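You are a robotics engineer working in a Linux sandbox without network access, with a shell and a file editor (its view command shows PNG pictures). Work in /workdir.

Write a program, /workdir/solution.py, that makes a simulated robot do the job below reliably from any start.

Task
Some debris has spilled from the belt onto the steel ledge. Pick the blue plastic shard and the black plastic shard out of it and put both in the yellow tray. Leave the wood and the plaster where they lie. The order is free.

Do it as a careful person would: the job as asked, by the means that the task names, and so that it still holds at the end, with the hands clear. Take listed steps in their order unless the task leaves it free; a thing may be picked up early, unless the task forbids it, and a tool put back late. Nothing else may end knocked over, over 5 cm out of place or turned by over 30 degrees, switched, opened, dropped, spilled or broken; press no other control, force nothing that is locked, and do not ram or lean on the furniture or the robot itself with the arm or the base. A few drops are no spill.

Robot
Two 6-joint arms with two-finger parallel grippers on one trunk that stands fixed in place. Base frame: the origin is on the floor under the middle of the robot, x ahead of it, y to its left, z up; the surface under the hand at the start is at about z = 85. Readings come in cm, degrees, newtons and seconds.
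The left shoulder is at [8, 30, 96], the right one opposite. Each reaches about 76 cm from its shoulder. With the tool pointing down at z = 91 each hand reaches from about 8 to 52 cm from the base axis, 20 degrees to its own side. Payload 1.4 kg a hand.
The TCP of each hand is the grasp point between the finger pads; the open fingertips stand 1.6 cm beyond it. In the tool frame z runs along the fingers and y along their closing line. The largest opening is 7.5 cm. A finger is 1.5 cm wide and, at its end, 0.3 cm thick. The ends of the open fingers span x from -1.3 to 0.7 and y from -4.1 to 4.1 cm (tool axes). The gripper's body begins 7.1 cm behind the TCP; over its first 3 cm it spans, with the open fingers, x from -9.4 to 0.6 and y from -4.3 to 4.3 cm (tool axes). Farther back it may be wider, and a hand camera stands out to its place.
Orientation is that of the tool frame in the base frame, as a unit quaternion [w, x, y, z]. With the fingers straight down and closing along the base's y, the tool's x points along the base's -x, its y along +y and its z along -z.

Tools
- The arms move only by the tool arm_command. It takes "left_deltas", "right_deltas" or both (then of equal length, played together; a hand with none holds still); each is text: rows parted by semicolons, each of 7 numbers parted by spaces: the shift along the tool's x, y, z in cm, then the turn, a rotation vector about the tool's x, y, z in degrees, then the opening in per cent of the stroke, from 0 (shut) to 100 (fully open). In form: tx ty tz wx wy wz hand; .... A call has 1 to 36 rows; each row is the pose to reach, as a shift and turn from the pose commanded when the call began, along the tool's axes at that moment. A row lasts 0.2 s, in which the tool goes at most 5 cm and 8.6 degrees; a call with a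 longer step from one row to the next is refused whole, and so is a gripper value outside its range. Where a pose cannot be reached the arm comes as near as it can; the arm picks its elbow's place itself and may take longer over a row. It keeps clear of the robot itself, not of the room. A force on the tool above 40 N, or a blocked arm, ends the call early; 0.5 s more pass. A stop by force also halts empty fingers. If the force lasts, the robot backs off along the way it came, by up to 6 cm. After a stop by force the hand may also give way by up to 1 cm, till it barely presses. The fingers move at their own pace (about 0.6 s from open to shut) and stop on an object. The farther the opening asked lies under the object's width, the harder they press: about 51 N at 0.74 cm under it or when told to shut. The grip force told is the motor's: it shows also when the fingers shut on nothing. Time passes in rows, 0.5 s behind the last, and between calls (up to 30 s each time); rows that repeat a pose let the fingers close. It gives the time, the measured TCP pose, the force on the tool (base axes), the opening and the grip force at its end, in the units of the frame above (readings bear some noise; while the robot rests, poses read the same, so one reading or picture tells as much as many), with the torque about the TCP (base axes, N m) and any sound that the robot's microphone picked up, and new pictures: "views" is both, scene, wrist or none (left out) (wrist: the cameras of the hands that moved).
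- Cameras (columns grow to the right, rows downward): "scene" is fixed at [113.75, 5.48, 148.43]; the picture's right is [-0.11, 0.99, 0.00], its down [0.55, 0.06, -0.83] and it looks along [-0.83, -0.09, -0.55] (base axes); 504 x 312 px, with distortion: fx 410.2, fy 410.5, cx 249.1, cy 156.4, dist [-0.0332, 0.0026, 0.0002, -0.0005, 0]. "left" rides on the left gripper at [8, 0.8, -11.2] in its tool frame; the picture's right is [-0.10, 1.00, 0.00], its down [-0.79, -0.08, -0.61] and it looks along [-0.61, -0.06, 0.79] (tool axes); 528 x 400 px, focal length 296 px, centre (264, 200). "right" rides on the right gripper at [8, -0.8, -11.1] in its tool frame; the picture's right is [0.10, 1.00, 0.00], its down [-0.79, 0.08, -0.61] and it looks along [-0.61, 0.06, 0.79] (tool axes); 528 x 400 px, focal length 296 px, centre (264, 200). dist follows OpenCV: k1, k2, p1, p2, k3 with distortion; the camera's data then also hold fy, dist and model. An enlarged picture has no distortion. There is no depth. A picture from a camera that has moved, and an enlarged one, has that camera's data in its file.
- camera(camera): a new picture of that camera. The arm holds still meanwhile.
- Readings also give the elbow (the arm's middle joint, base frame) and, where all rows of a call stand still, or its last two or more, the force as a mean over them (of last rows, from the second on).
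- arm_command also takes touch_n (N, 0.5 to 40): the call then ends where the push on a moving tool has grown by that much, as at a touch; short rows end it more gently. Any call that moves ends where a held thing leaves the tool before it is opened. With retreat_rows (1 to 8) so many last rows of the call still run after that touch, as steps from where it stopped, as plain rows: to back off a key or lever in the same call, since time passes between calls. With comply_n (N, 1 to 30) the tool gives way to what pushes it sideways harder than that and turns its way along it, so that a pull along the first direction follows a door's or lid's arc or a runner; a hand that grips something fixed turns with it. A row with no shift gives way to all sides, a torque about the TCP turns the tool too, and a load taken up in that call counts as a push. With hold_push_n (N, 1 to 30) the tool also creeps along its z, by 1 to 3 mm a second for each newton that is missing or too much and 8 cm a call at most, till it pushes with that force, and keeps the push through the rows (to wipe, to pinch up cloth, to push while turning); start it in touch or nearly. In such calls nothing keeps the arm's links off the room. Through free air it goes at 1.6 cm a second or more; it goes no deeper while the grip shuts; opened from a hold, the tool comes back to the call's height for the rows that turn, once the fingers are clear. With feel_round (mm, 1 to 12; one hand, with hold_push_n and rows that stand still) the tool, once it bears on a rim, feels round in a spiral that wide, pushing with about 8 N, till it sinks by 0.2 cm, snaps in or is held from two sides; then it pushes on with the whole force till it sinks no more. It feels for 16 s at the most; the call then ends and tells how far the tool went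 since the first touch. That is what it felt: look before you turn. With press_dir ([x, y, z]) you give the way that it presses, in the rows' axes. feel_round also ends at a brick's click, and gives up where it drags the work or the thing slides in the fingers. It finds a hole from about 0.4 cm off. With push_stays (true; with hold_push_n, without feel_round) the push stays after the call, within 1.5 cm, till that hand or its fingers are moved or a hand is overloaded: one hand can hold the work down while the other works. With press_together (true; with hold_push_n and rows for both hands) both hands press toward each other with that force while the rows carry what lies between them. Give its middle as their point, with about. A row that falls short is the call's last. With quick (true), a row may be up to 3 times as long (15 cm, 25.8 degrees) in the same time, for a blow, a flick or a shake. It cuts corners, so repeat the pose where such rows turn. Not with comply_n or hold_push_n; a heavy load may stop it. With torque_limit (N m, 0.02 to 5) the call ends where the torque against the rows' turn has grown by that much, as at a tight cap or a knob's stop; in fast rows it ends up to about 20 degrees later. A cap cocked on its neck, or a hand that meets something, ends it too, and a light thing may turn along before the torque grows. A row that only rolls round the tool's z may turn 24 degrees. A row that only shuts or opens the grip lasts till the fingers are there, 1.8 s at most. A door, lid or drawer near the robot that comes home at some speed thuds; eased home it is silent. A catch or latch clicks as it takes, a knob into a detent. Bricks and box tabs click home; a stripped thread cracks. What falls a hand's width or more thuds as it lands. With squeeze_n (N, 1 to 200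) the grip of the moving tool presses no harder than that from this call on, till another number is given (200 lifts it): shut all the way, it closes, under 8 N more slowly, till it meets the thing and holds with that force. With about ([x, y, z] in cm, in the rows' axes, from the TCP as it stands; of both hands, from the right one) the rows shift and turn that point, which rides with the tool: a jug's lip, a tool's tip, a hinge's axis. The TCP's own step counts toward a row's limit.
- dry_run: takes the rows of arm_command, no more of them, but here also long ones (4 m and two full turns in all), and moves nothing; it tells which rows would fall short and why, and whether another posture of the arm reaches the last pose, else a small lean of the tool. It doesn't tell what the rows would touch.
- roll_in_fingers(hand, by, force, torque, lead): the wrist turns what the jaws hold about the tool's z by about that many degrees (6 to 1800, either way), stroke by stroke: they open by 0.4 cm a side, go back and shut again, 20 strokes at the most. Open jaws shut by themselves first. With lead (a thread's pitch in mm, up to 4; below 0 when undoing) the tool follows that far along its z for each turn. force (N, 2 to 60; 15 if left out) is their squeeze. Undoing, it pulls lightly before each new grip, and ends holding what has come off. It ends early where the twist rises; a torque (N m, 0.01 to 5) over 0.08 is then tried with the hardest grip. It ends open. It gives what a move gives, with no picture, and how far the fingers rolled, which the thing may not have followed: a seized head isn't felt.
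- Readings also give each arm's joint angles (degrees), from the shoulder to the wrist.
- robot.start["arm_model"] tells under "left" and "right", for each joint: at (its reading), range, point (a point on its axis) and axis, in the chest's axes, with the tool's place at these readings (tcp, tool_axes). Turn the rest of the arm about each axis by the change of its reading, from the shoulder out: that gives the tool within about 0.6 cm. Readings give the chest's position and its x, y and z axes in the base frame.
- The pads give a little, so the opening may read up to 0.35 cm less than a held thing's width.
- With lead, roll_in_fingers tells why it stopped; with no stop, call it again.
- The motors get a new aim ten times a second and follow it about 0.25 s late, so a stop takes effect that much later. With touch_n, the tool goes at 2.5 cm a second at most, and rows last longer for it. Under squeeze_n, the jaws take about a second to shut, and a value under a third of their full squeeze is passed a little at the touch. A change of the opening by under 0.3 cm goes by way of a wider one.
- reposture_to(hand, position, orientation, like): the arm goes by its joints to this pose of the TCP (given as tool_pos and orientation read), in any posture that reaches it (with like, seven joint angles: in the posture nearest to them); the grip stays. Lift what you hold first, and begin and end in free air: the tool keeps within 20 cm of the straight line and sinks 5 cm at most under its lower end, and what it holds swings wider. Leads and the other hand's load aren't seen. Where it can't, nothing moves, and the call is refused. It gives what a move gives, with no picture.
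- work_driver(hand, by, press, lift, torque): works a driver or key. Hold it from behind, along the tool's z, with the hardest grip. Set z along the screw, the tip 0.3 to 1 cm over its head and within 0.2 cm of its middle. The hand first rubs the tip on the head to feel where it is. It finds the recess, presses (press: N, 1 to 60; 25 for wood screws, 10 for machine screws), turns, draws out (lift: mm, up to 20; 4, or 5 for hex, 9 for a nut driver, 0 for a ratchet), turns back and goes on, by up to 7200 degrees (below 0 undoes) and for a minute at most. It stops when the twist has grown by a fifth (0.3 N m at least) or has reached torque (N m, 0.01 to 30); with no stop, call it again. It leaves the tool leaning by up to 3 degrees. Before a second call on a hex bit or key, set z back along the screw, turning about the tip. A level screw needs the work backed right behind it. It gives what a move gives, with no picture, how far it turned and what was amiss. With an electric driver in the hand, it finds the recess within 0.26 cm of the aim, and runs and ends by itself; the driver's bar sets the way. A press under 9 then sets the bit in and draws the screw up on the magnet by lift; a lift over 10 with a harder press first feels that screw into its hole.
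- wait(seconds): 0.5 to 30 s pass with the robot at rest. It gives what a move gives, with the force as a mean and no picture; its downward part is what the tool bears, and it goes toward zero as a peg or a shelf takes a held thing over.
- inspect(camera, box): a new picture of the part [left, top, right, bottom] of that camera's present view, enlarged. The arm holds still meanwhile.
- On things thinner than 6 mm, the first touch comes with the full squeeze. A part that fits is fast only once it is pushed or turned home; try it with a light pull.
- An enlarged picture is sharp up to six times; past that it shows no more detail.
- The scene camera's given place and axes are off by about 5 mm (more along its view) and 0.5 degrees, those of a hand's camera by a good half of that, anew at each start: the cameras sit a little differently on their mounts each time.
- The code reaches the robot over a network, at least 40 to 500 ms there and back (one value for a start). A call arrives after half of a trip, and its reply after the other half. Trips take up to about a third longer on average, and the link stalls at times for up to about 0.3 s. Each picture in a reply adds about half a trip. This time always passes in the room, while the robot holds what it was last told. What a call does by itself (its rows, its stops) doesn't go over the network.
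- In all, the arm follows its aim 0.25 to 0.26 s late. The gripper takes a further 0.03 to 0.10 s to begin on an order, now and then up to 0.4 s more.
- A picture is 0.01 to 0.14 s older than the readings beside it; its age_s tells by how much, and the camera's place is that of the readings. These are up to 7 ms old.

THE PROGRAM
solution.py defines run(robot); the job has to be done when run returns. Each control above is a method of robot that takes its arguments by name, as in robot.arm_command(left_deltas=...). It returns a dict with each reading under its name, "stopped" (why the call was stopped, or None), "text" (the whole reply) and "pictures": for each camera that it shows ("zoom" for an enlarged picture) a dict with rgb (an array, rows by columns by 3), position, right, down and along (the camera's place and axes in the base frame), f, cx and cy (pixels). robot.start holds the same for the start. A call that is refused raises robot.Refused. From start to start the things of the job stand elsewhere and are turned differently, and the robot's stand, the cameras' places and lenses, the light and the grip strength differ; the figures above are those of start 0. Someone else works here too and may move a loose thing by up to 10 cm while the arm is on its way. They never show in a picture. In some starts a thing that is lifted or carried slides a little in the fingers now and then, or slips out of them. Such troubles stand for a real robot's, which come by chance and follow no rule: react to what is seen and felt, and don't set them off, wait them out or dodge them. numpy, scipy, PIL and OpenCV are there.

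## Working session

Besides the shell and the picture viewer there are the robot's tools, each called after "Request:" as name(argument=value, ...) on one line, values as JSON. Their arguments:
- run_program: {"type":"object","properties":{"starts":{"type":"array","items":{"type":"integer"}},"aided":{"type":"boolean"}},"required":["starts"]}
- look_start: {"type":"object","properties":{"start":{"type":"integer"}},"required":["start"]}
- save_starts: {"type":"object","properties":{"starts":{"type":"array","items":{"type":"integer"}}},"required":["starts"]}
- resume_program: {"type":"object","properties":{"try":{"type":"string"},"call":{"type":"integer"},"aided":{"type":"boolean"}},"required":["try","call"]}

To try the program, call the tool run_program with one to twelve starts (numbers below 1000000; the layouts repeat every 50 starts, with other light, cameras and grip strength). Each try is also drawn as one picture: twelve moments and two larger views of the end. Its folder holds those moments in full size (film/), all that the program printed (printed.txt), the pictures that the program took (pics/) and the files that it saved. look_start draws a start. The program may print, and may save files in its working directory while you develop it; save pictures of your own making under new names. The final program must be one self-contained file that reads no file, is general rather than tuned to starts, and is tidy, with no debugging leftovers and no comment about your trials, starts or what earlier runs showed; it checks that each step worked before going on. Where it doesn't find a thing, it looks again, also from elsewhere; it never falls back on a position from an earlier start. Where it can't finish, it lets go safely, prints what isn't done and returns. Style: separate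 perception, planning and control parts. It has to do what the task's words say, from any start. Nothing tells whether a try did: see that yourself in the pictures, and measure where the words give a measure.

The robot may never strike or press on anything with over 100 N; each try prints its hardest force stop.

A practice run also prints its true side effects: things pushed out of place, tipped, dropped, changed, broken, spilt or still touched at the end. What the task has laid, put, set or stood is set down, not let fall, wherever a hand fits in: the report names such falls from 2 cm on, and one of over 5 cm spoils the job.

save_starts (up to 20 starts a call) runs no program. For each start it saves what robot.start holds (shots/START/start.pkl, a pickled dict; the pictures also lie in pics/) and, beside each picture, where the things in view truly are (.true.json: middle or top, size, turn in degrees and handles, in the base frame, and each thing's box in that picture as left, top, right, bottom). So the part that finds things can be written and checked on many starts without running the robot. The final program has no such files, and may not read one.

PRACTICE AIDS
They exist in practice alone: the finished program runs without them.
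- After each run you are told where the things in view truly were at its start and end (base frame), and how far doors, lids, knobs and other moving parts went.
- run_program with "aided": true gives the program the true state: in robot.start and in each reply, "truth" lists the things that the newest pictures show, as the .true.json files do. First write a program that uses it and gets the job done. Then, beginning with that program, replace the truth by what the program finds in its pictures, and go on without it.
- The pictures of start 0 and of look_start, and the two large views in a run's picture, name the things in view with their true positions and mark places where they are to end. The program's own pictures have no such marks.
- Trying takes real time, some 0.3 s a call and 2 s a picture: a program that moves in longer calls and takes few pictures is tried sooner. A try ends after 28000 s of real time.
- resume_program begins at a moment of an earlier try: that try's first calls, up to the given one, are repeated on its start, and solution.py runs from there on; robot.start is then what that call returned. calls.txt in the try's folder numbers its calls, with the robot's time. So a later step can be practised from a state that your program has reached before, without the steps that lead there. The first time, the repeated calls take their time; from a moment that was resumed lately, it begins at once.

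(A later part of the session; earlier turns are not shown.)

```bash
cd /workdir; wc -l src/*.py; cat src/00_head.py src/10_geometry.py
```

```text
   57 src/00_head.py
  280 src/10_geometry.py
  161 src/20_picture.py
  127 src/30_tray.py
  280 src/35_shards.py
   57 src/38_eyes.py
  490 src/40_plan.py
  182 src/50_control.py
  296 src/60_job.py
 1930 total
"""Sort the blue and the black plastic shard from the ledge into the yellow tray.

The file has four parts: geometry, perception, planning and control. The job itself stands at
the end. Lengths are in cm and angles in degrees, in the base frame unless said otherwise.

The hands sit several degrees off their readings, so the tray's outline serves to calibrate them,
each grasp is steered by the hand's own camera, and heights are found by touch. Wood that lies on
a shard is first set down just beside it, and a shard that lies awkwardly is first slid or turned
a little. Every step begins with a fresh look. At the end both shards are looked for in the tray,
and the wood is put back if it has strayed.
"""
from dataclasses import dataclass, replace
from functools import lru_cache
from itertools import cycle, pairwise, product
from operator import attrgetter, itemgetter

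import cv2
import numpy as np
from scipy.ndimage import minimum_filter1d
from scipy.optimize import least_squares
from scipy.sparse.csgraph import dijkstra
from scipy.spatial.transform import Rotation

LEDGE_Z = 85.0
WORK_AREA = np.array([[24.0, -62.0], [76.0, 62.0]])     # corners of the searched region
TRAY_RIM = np.array([17.2, 12.65])                      # half length and half width
TRAY_CORNER, TRAY_HEIGHT, TRAY_WALL = 2.8, 7.6, 1.2     # the wall includes its flange
TRAY_FLOOR_Z = LEDGE_Z + 0.3
WOOD_THICKNESS, WOOD_LEANS = 0.4, (30, 10)
DEBRIS_HEIGHT = 1.3
STROKE = 7.5
TIP = np.array([0.1, 0.0, 1.6])                         # between the fingertips (tool frame)
TIP_HALF_WIDTH = 0.55
ELBOW, LEAST_BEND = 2, 15.0                             # the controller never straightens it
SIDES = {"left": 1, "right": -1}
UP = np.array([0.0, 0.0, 1.0])


@dataclass(frozen=True)
class Kind:
    """A shard's colour and rough size, and the limits of a safe grip on it."""
    colour: str
    length: float = 0.0
    width: float = 0.0
    thickness: float = 0.0
    wedge: float = 0.0          # half the angle between the gripped sides
    leans: tuple = (0, 0)       # of the fingers, with their toe at the wider and the narrower end


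SHARDS = (Kind("black", 4.3, 1.7, 0.9, 22, (30, 30)), Kind("blue", 7.6, 3.3, 0.3, 7, (16, 0)))
NO_SHARD = Kind("no")                                   # under wood that lies on the bare ledge


class Setback(Exception):
    """A step did not work; the job may go on after a fresh look."""


# ================================================================================== geometry

def unit(vectors):
    return vectors / np.linalg.norm(vectors, axis=-1, keepdims=True)


def turn(vector):
    """Rotation matrices of rotation vectors."""
    vector = np.radians(vector)
    angle = np.linalg.norm(vector, axis=-1)[..., None, None] + 1e-12
    skew = np.cross(np.eye(3), vector[..., None, :]) / angle
    return np.eye(3) + np.sin(angle) * skew + (1 - np.cos(angle)) * skew @ skew


def turn_vector(matrix):
    return Rotation.from_matrix(matrix).as_rotvec(degrees=True)


def spin(angle):
    """Rotation matrix in the plane."""
    c, s = np.cos(np.radians(angle)), np.sin(np.radians(angle))
    return np.array([[c, -s], [s, c]])


def at_height(points, z):
    points = np.asarray(points, float)
    return np.concatenate([points[..., :2], np.full(points.shape[:-1] + (1,), z)], axis=-1)


def circle(middle, radius):
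    """Points on the ledge round a place."""
    return at_height([middle[:2] + radius * spin(angle)[0] for angle in range(0, 360, 30)], LEDGE_Z)


@lru_cache(maxsize=None)
def tool_axes(yaw, pitch):
    """Fingers down, leant by pitch about their level closing line, then turned by yaw."""
    return turn([0, 0, yaw]) @ turn([0, -pitch, 0]) @ np.diag([-1.0, 1.0, -1.0])


def hull(points):
    points = np.asarray(points, float)
    return points[cv2.convexHull(np.float32(points), returnPoints=False)[:, 0]]


def area(polygon):
    return cv2.contourArea(np.float32(polygon))


def centroid(polygon):
    m = cv2.moments(np.float32(polygon))
    return np.array([m["m10"], m["m01"]]) / m["m00"] if m["m00"] else polygon.mean(axis=0)


def extent(polygon):
    """Length and width of the smallest rectangle round a polygon."""
    return sorted(cv2.minAreaRect(np.float32(polygon))[1], reverse=True)


def heading(polygon):
    """The angle of a polygon's long axis."""
    _, (length, width), angle = cv2.minAreaRect(np.float32(polygon))
    return angle if length > width else angle + 90


def polygon_distance(polygon, points):
    """Distance of points from a convex polygon made by hull(); below zero inside."""
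    edges = np.roll(polygon, -1, axis=0) - polygon
    offsets = points[..., None, :2] - polygon
    share = np.clip((offsets * edges).sum(-1) / ((edges ** 2).sum(-1) + 1e-12), 0, 1)
    distance = np.linalg.norm(offsets - share[..., None] * edges, axis=-1).min(-1)
    inside = (edges[:, 0] * offsets[..., 1] - edges[:, 1] * offsets[..., 0] >= 0).all(-1)
    return np.where(inside, -distance, distance)


def rim_of(polygon, count):
    """Evenly spread points on a polygon made by hull(), and the outward normals there."""
    edges = np.roll(polygon, -1, axis=0) - polygon
    lengths = np.linalg.norm(edges, axis=1)
    way = np.linspace(0, lengths.sum(), count, endpoint=False)
    edge = np.searchsorted(np.cumsum(lengths), way, side="right")
    along = unit(edges[edge])
    left = np.cumsum(lengths)[edge] - way
    return polygon[edge] + edges[edge] - left[:, None] * along, along @ spin(90)


def turn_between(border, other):
    """The angle by which a border must be turned to lie like another; in doubt, a small one."""
    border, other = border - centroid(border), other - centroid(other)

    def misfit(angle):
        gaps = np.linalg.norm((border @ spin(angle).T)[:, None] - other, axis=-1)
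        return gaps.min(axis=0).mean() + gaps.min(axis=1).mean() + 0.0004 * abs(angle)

    return min(range(-180, 180, 2), key=misfit)


def box_distance(points, half, corner):
    """Distance of points from a centred rectangle with round corners; below zero inside."""
    x, y = np.moveaxis(np.abs(points) - half + corner, -1, 0)
    return np.hypot(np.maximum(x, 0), np.maximum(y, 0)) + np.minimum(np.maximum(x, y), 0) - corner


def toe(axes):
    """The point between the fingertips that comes down first when the tool has these axes."""
    return TIP + [TIP_HALF_WIDTH * np.clip(-4 * axes[2, 0], -1, 1), 0, 0]


@dataclass(frozen=True)
class Pose:
    """Place and axes (as columns) of the tool."""
    position: np.ndarray
    axes: np.ndarray

    @staticmethod
    def with_tip(tip, axes):
        return Pose(tip - axes @ toe(axes), axes)

    @property
    def tip(self):
        return self.place(toe(self.axes))

    def shifted(self, shift):
        return Pose(self.position + shift, self.axes)

    def place(self, points):
        return self.position + points @ self.axes.T

    def local(self, points):
        return (points - self.position) @ self.axes


@dataclass(frozen=True)
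class Tray:
    centre: np.ndarray
    yaw: float

    def local(self, points):
        return (points[..., :2] - self.centre) @ spin(self.yaw)

    def offset(self, other):
        """How far the rim lies from that of another estimate of the tray, at most."""
        return np.abs(self.outside(other.solids()[1])).max()

    def outside(self, points):
        """Level distance from the rim; below zero over the tray."""
        return box_distance(self.local(points), TRAY_RIM, TRAY_CORNER)

    def inside(self, points):
        """Level distance from the walls, for points over the tray's floor."""
        return -self.outside(points) - TRAY_WALL

    def clearance(self, points):
        """Distance of points in space from the walls; below zero within them."""
        beside = np.abs(self.outside(points) + TRAY_WALL / 2) - TRAY_WALL / 2
        above = points[..., 2] - LEDGE_Z - TRAY_HEIGHT
        return np.where((beside > 0) & (above > 0), np.hypot(beside, above),
                        np.maximum(beside, above))

    def solids(self):
        """Body and flange, each as points on a convex surface."""
        def ring(inset, height):
            angles = np.radians(np.arange(0, 360, 90)[:, None] + np.linspace(0, 90, 7))
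            arcs = np.stack([np.cos(angles), np.sin(angles)], axis=-1)
            arcs = np.sign(arcs[:, 3:4]) * (TRAY_RIM - TRAY_CORNER) + (TRAY_CORNER - inset) * arcs
            sides = np.linspace(arcs[:, -1], np.roll(arcs[:, 0], -1, axis=0), 7)
            flat = np.r_[arcs.reshape(-1, 2), sides[1:-1].reshape(-1, 2)]
            return at_height(flat @ spin(self.yaw).T + self.centre, LEDGE_Z + height)

        return (np.r_[ring(1.3, 0), ring(0.65, 0.7), ring(0.55, TRAY_HEIGHT - 0.3)],
                np.r_[ring(0, TRAY_HEIGHT - 0.4), ring(0, TRAY_HEIGHT)])


def hand_parts(opening):
    """The hand as convex parts, each given by a lower and an upper rectangle (tool frame)."""
    def rectangle(z, x0, x1, y0, y1):
        return [[x0, y0, z], [x1, y0, z], [x1, y1, z], [x0, y1, z]]

    profile = [(1.6, -0.45, 0.3), (-1.4, -2.9, 0.85), (-4.1, -6.5, 1.75), (-5.3, -9.8, 2.1),
               (-7.3, -9.8, 2.4)]               # z, back edge and thickness of a finger
    parts = []
    for side in (1, -1):
        cuts = [rectangle(z, back, 0.65, side * opening / 2, side * (opening / 2 + thick))
                for z, back, thick in profile]
        parts += zip(cuts, cuts[1:])
    for low, high, *bounds in [(-6.5, -11.2, -9.8, 0.65, -4.4, 4.4),        # body
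                               (-11.2, -24.0, -9.4, 0.6, -4.4, 4.4),        # wrist
                               (-9.5, -12.9, 6.3, 9.7, -2.2, 2.2),          # camera
                               (-10.7, -11.9, 0.6, 6.3, -1.2, 1.2)]:        # its stalk
        parts.append((rectangle(low, *bounds), rectangle(high, *bounds)))
    return np.array(parts, float)


@lru_cache
def hand_points(opening):
    """Points along all the edges of the hand's parts (tool frame)."""
    parts = hand_parts(opening)
    starts = np.concatenate([parts, parts[:, :1]], axis=1).reshape(-1, 3)
    ends = np.concatenate([np.roll(parts, 1, axis=2), parts[:, 1:]], axis=1).reshape(-1, 3)
    points = [np.linspace(a, b, int(np.linalg.norm(b - a)) + 2) for a, b in zip(starts, ends)]
    return np.unique(np.concatenate(points).round(2), axis=0)


class Chain:
    """Kinematics of one arm; each method works on many postures at once.

    The true hand differs from its reading by `error`: turns about the three wrist axes, taken
    through the TCP, and a shift.
    """

    def __init__(self, start, hand):
        model = start["arm_model"][hand]
        origin = np.array(start["chest position"], float)
        chest = np.array(start["chest axes"], float).T
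        limits = np.array(model["range"], float)
        self.live = limits[:, 1] > limits[:, 0]
        self.low, self.high = limits[self.live].T
        self.low[ELBOW] = max(self.low[ELBOW], LEAST_BEND)
        self.home = np.array(model["at"], float)[self.live]
        self.points = origin + np.array(model["point"], float)[self.live] @ chest.T
        self.axes = unit(np.array(model["axis"], float)[self.live] @ chest.T)
        self.tcp = origin + chest @ model["tcp"]
        self.frame = turn(turn_vector(chest @ np.array(model["tool_axes"], float).T))
        self.error = np.zeros(6)

    def as_read(self, angles):
        """The tool's place and axes as they would read, and the joints' places and axes."""
        rotation = np.tile(np.eye(3), (len(angles), 1, 1))
        shift = np.zeros((len(angles), 3))
        points, axes = [], []
        for k, (point, axis) in enumerate(zip(self.points, self.axes)):
            points.append(shift + rotation @ point)
            axes.append(rotation @ axis)
            rotation = rotation @ turn(np.outer(angles[:, k] - self.home[k], axis))
            shift = points[-1] - rotation @ point
        return (shift + rotation @ self.tcp, rotation @ self.frame,
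                np.stack(points, 1), np.stack(axes, 1))

    def forward(self, angles):
        """As as_read, with the tool's true place and axes."""
        place, frame, points, axes = self.as_read(angles)
        return place + self.error[3:], turn(self.error[:3] @ axes[:, 3:]) @ frame, points, axes

    def true_pose(self, reading, angles):
        """The true pose of a tool whose pose and joint angles read so."""
        hinges = self.as_read(angles[None])[3][0, 3:]
        return Pose(reading.position + self.error[3:], turn(self.error[:3] @ hinges) @ reading.axes)

    def room(self, poses):
        """Degrees left to the nearest limit, both for the true poses and for these as aims."""
        room = self.inverse(poses, self.forward)[1]
        if len(left := np.flatnonzero(room > 0)):
            as_aims = self.inverse([poses[k] for k in left], self.as_read)[1]
            room[left] = np.minimum(room[left], as_aims)
        return room

    def inverse(self, poses, model):
        """Joint angles by this model, and the degrees left to the nearest limit (-1: no reach)."""
        places = np.array([p.position for p in poses])
        frames = np.array([p.axes for p in poses])
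        angles = np.tile([0.0, 40.0, 70.0, 50.0, 90.0, 0.0], (len(poses), 1))
        busy = np.arange(len(poses))
        for _ in range(16):
            place, frame, points, axes = model(angles[busy])
            miss = np.c_[places[busy] - place, 10 * np.cross(frame, frames[busy], axis=1).sum(2)]
            gain = np.concatenate([np.cross(axes, place[:, None] - points), 20 * axes], axis=2)
            damped = gain @ gain.transpose(0, 2, 1) + 0.5 * np.eye(6)
            step = np.degrees(np.linalg.solve(damped, gain @ miss[..., None])[..., 0])
            step *= np.minimum(1, 30 / (np.abs(step).max(axis=1, keepdims=True) + 1e-9))
            angles[busy] = np.clip(angles[busy] + step, self.low, self.high)
            busy = busy[np.linalg.norm(miss, axis=1) > 0.2]
            if not len(busy):
                break
        place, frame, _, _ = model(angles)
        miss = np.linalg.norm(places - place, axis=1) + 10 * np.abs(frames - frame).max(axis=(1, 2))
        room = np.minimum(angles - self.low, self.high - angles)
        room[:, ELBOW] /= 3                     # a nearly straight elbow gives little reach
        return angles, np.where(miss < 0.06, room.min(axis=1), -1.0)
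```

```bash
cd /workdir; cat src/35_shards.py
```

```text
GLIMPSE = 8.0           # the doubt of a shard that is seen only in part


@dataclass(frozen=True)
class Sighting:
    """A shard as seen: its footprint, the level it lies on and what lies on and near it."""
    kind: Kind
    outline: np.ndarray
    level: float
    doubt: float = 0.0
    wood: np.ndarray = None     # the border of its top, which need not be convex
    clutter: np.ndarray = None
    field: np.ndarray = None    # the ground that was searched for clutter

    @property
    def middle(self):
        return centroid(self.outline)

    @property
    def top(self):
        return self.level + self.kind.thickness

    def moved(self, move):
        """The sighting after a move of its points; the clutter goes along."""
        return replace(self, outline=move(self.outline), clutter=move(self.clutter),
                       wood=None if self.wood is None else move(self.wood))


def blue_excess(view):
    """How much bluer than the ledge each place is, whatever the camera's colour cast."""
    tint = blueness(view.rgb)
    grey = tint[view.seen & (tint > -0.35) & (tint < 0)]
    return tint - (np.median(grey) if len(grey) > 0.1 * view.seen.sum() else -0.2)


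def shard_masks(view, kind):
    """Masks of what may be the shard. The stricter ones part black from shadow and belt."""
    if kind.colour == "blue":
        return [opened((blue_excess(view) > 0.27) & view.seen, 0.12 / view.step)]
    light = view.rgb.max(axis=-1)
    ground = view.without_dips(light, 4.5)
    dim, *darker = [(light < share * ground) & view.seen for share in (0.58, 0.44, 0.38, 0.32)]
    return [opened(dim, 0.12 / view.step),
            *(dark & grown(opened(dark, 0.55 / view.step), 0.2 / view.step) for dark in darker)]


def has_colour(view, blob, kind):
    """Whether a blob is of the shard's colour. Black takes on a little of the ground's tint,
    whereas dark wood is brown by itself."""
    core = view.mask_of(blob, -0.15)
    if not core.any():
        return False
    if kind.colour == "blue":
        return np.median(blue_excess(view)[core]) > 0.36
    tint = blueness(view.rgb[core])
    ground = np.median(blueness(view.rgb[view.mask_of(blob, 1.0) & ~view.mask_of(blob, 0.3)]))
    return np.percentile(tint, 35) > 0.35 * ground - 0.13 and np.median(tint) < 0.25


def sharp_edges(view):
    """Mask of the edges of things, without those of soft shadows."""
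    light = cv2.GaussianBlur(np.log(view.rgb + 15), (0, 0), 0.06 / view.step)
    slope = np.hypot(*np.gradient(light, view.step, axis=(0, 1))).max(axis=-1)
    return (slope > 0.75) & ~grown(~view.seen, 0.25 / view.step)


def footprint(picture, silhouette, level, thickness):
    """The ground plan of a flat thing, from its silhouette on the level half-way up it."""
    pixels = picture.project(at_height(silhouette, level + thickness / 2))
    low, high = (np.float32(hull(picture.on_level(pixels, z))) for z in (level, level + thickness))
    size, both = cv2.intersectConvexConvex(low, high)
    return hull(both[:, 0]) if size > 0.3 * area(silhouette) else silhouette


def ground_doubt(view, rough, blob, kind):
    """How unlike plain ground a blob's surroundings are; None if they rule a shard out.

    Only the near side can rule it out, for the belt may begin just beyond a shard.
    """
    light, yellow = view.rgb.max(axis=-1), is_yellow(view.rgb)
    ring = view.mask_of(hull(blob), 2.0) & ~view.mask_of(hull(blob), 0.8) & view.seen
    ring &= yellow if np.sum(yellow & ring) > 0.8 * ring.sum() else ~grown(yellow, 0.3 / view.step)
    near = ring & (view.corner[0] + view.step * np.arange(ring.shape[1]) < blob[:, 0].mean())
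    if not near.any():
        return None
    dim, bright = np.percentile(light[near], [20, 85])
    if kind.colour == "black" and np.median(light[view.mask_of(blob)]) > 0.48 * dim:
        return None
    if rough[near].mean() > 0.25 or dim < 0.35 * bright:
        return None
    dim, bright = np.percentile(light[ring], [15, 85])
    return 5 * rough[ring].mean() + 2 * (1 - dim / bright)


def find_shards(picture, kind, corners, level, step):
    """Blobs of the shard's colour and size that lie on plain ground, the least doubtful first.

    Blue is so rare here that it counts on any ground, and even a glimpse of it does.
    """
    view = TopView(picture, corners, level + kind.thickness / 2, step)
    rough = sharp_edges(view)
    sightings = []
    for strictness, border in ((k, border) for k, mask in enumerate(shard_masks(view, kind))
                               for border in contours(mask)):
        blob = view.places(border)
        if not 0.15 < area(blob) / (kind.length * kind.width) < 5:
            continue
        outline = footprint(picture, hull(blob), level, kind.thickness)
        misfit = np.abs(np.array(extent(outline)) - [kind.length, kind.width])
        whole = (np.all(misfit < [0.3 * kind.length, 1.3])
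                 and in_the_open(border, view.seen).mean() > 0.97)
        blurred = 1 - rough[tuple(border.T[::-1])].mean()
        ragged = 1 - area(blob) / area(hull(blob))
        crisp = ragged < 0.2 and blurred < 0.4
        if not (kind.colour == "blue" or whole and crisp) or not has_colour(view, blob, kind):
            continue
        if not whole:
            sightings.append(Sighting(kind, outline, level, GLIMPSE))
        elif (doubt := ground_doubt(view, rough, blob, kind)) is not None:
            doubt += misfit.sum() + 4 * blurred + 0.4 * strictness
            doubt += 12 * max(ragged - 0.08, 0) * (kind.colour == "black")
            sightings.append(Sighting(kind, outline, level, doubt))
        elif kind.colour == "blue":
            sightings.append(Sighting(kind, outline, level, GLIMPSE - 1))
    return sorted(sightings, key=lambda sighting: sighting.doubt)


def wood_mask(view, shard):
    """Where the view is warmer in tint than the ground round the shard, but not yellow."""
    ring = view.mask_of(shard.outline, 1.5) & ~view.mask_of(shard.outline, 0.6) & view.seen
    warm = blueness(view.rgb) < np.median(blueness(view.rgb[ring])) - 0.05
    return warm & view.seen & ~grown(is_yellow(view.rgb), 0.3 / view.step)


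def find_wood(picture, shard):
    """The outline of a small piece of wood that lies on the shard, or None."""
    level = shard.top + WOOD_THICKNESS
    view = TopView(picture, around(shard.middle, 7), level, 0.02)
    light, warm = view.rgb.max(axis=-1), wood_mask(view, shard)
    face = picture.project(at_height(shard.outline, shard.top))
    over = view.mask_of(picture.on_level(face, level), -0.1)
    for border in contours(opened(warm & (light > np.median(light[over])), 4)):
        core = view.places(border)
        body = view.mask_of(core)
        if area(core) > 0.6 and (body & over).sum() * view.step ** 2 > 0.1 and extent(core)[0] < 5:
            spikes = warm | over & (blue_excess(view) < 0.1)    # thin parts blend with the shard
            spikes &= view.mask_of(core, 0.8) & (light > 0.7 * np.median(light[body]))
            return view.places(contours(body | opened(spikes, 1))[0][::4])
    return None


def match_wood(picture, wood, level, reach, angles, least):
    """Fits the known border of the wood's light top to the picture, near where it is expected.

    Gives the move that takes the border there, as a function, or None if nothing fits.
    """
    middle = centroid(wood)
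    view = TopView(picture, around(middle, reach + 2), level + WOOD_THICKNESS, 0.06)
    light = np.log(view.rgb[..., 0] + 15) - 2 * blueness(view.rgb)
    slope = np.array(np.gradient(cv2.GaussianBlur(light, (0, 0), 0.8), view.step))
    slope *= ~grown(~view.seen, 3) / (np.hypot(*slope) + 0.4)
    busy = cv2.GaussianBlur(np.hypot(*slope), (0, 0), 1.2 / view.step)     # anything fits the belt
    fits = []
    for angle in angles:
        stamp = np.zeros((71, 71), np.float32)
        corners = 35 + (wood - middle) @ spin(angle).T / view.step
        cv2.fillPoly(stamp, [np.int32(16 * corners)], 1, shift=4)
        edges = np.gradient(cv2.GaussianBlur(stamp, (0, 0), 1))
        scores = sum(cv2.filter2D(part, -1, edge) for part, edge in zip(slope, edges))
        _, best, _, cell = cv2.minMaxLoc(scores / np.hypot(*edges).sum() - 0.6 * busy)
        fits.append((best - 0.0002 * abs(angle), angle, view.places(np.array(cell))))
    best, angle, place = max(fits, key=itemgetter(0))
    return None if best < least else lambda points: (points - middle) @ spin(angle).T + place


def whole_outline(picture, shard):
    """A blue shard's outline with those parts of it that show beyond what lies on it."""
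    view = TopView(picture, around(shard.middle, 8), shard.level + shard.kind.thickness / 2, 0.03)
    beyond = view.mask_of(shard.outline, 2.5) & ~view.mask_of(shard.outline, 0.25)
    return hull(np.r_[shard.outline, view.places_of(shard_masks(view, shard.kind)[0] & beyond)])


def find_clutter(picture, shard):
    """Points on the borders of whatever lies round the shard, but for the tray and for dust."""
    view = TopView(picture, around(shard.middle, 12), shard.level + 0.3, 0.05)
    by_tray = grown(opened(is_yellow(view.rgb), 10), 2.5 / view.step)   # its shadow is sharp
    tint = blueness(view.rgb)
    patches = tint < view.without_dips(tint, 3.0) - 0.05                # wide shadows are warm too
    things = (sharp_edges(view) | opened(wood_mask(view, shard) & patches, 4)) & ~by_tray
    things &= ~view.mask_of(shard.outline, 0.4 + 0.6 * shard.kind.thickness)
    if shard.wood is not None:
        things &= ~view.mask_of(shard.wood, 0.7)
    borders = [b[::4] for b in contours(things) if extent(b)[0] * view.step > 1.1]
    return view.places(np.concatenate(borders)) if borders else np.zeros((0, 2))


def best_supported(sightings):
    """The few places with the most and the least doubtful sightings, best first."""
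    places = []
    while sightings and len(places) < 3:
        middles = np.array([sighting.middle for sighting in sightings])
        weights = np.array([1 / (0.5 + sighting.doubt) ** 2 for sighting in sightings])
        near = np.linalg.norm(middles[:, None] - middles, axis=-1) < 3
        group = near[np.argmax(near @ weights)]
        places.append(np.average(middles[group], axis=0, weights=weights[group]))
        sightings = [sighting for sighting, taken in zip(sightings, group) if not taken]
    return places


def study(picture, enlarged, shard):
    """The shard with the wood on it and the clutter round it."""
    sharper = find_shards(enlarged, shard.kind, around(shard.middle, 7), shard.level, 0.03)
    shard = sharper[0] if sharper and sharper[0].doubt < GLIMPSE else shard
    if shard.kind.colour == "blue":
        shard = replace(shard, outline=whole_outline(enlarged, shard))
    shard = replace(shard, wood=find_wood(enlarged, shard))
    return replace(shard, clutter=find_clutter(picture, shard), field=picture.field(shard.level))


def find_bare_wood(picture, home):
    """The wood that once lay at the border `home`, now on the ledge near by; or None."""
    if (move := match_wood(picture, home, LEDGE_Z, 13, range(-180, 180, 6), 0.36)) is None:
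        return None
    wood = Sighting(NO_SHARD, hull(move(home)), LEDGE_Z, wood=move(home))
    return replace(wood, clutter=find_clutter(picture, wood))


def edge_gauge(picture, shard):
    """A function that tells how much more like the shard the picture is just within given
    points than just outside: one or more at a clear edge, NaN where robot or tray hide it."""
    view = TopView(picture, around(shard.middle, 9), shard.level + shard.kind.thickness / 2, 0.04)
    likeness = (4 * blueness(view.rgb) if shard.kind.colour == "blue"
                else -1.8 * np.log(view.rgb.max(axis=-1) + 15))
    likeness[~view.seen | grown(opened(is_yellow(view.rgb), 2), 2)] = np.nan

    def gauge(points, outward):
        within, outside = (np.float32((points + side * outward - view.corner) / view.step)
                           for side in (-1, 1))
        return (cv2.remap(likeness, within, None, cv2.INTER_LINEAR, borderValue=np.nan)
                - cv2.remap(likeness, outside, None, cv2.INTER_LINEAR, borderValue=np.nan))

    return gauge


def refind(picture, shard):
    """Fits the known outline to the edges that the fingers and the tray leave in view.

    Gives the small move that takes the outline there, as a function, or None if it has gone.
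    """
    if shard.kind is NO_SHARD:
        return match_wood(picture, shard.wood, shard.level, 0.5, range(-9, 10, 3), 0.16)
    middle, half = shard.middle, shard.kind.thickness / 2
    faces = [picture.project(at_height(shard.outline, shard.level + z)) for z in (0, 2 * half)]
    silhouette = hull(picture.on_level(np.concatenate(faces), shard.level + half)) - middle
    rim, normals = rim_of(silhouette, 80)
    gauge = edge_gauge(picture, shard)
    shifts = np.array(list(product(np.linspace(-2, 2, 33), repeat=2)))
    angles = np.linspace(-8, 8, 5)
    scores = [np.nan_to_num(gauge(middle + shifts[:, None] + rim @ spin(angle).T,
                                  0.25 * normals @ spin(angle).T).clip(0, 1), nan=0.4).mean(axis=1)
              - 0.02 * (shifts ** 2).sum(axis=1) - 0.0004 * angle ** 2 for angle in angles]
    row, column = np.unravel_index(np.argmax(scores), np.shape(scores))
    guess = np.r_[shifts[column], angles[row], 0]
    probes = rim + np.linspace(-0.4, 0.4, 33)[:, None, None] * normals
    probes = middle + guess[:2] + probes @ spin(guess[2]).T
    steps = gauge(probes, 0.12 * normals @ spin(guess[2]).T)
    visible = np.flatnonzero(np.isfinite(steps[10:-10]).all(axis=0))
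    clear = visible[np.nanmax(steps[:, visible], axis=0) > 0.5]
    border = probes[np.nanargmax(steps[:, clear], axis=0), clear]

    def misfit(guess):
        back = (border - middle - guess[:2]) @ spin(guess[2]) / (1 + guess[3])
        return np.r_[polygon_distance(silhouette, back), guess * [0.05, 0.05, 0.004, 3]]

    guess = least_squares(misfit, guess, loss="cauchy", f_scale=0.1, x_scale=[1, 1, 15, 0.3]).x
    if np.sum(np.abs(misfit(guess)[:-4]) < 0.2) < max(0.25 * len(rim), 0.55 * len(visible)):
        return None
    return lambda points: (points - middle) @ spin(guess[2]).T + middle + guess[:2]
```

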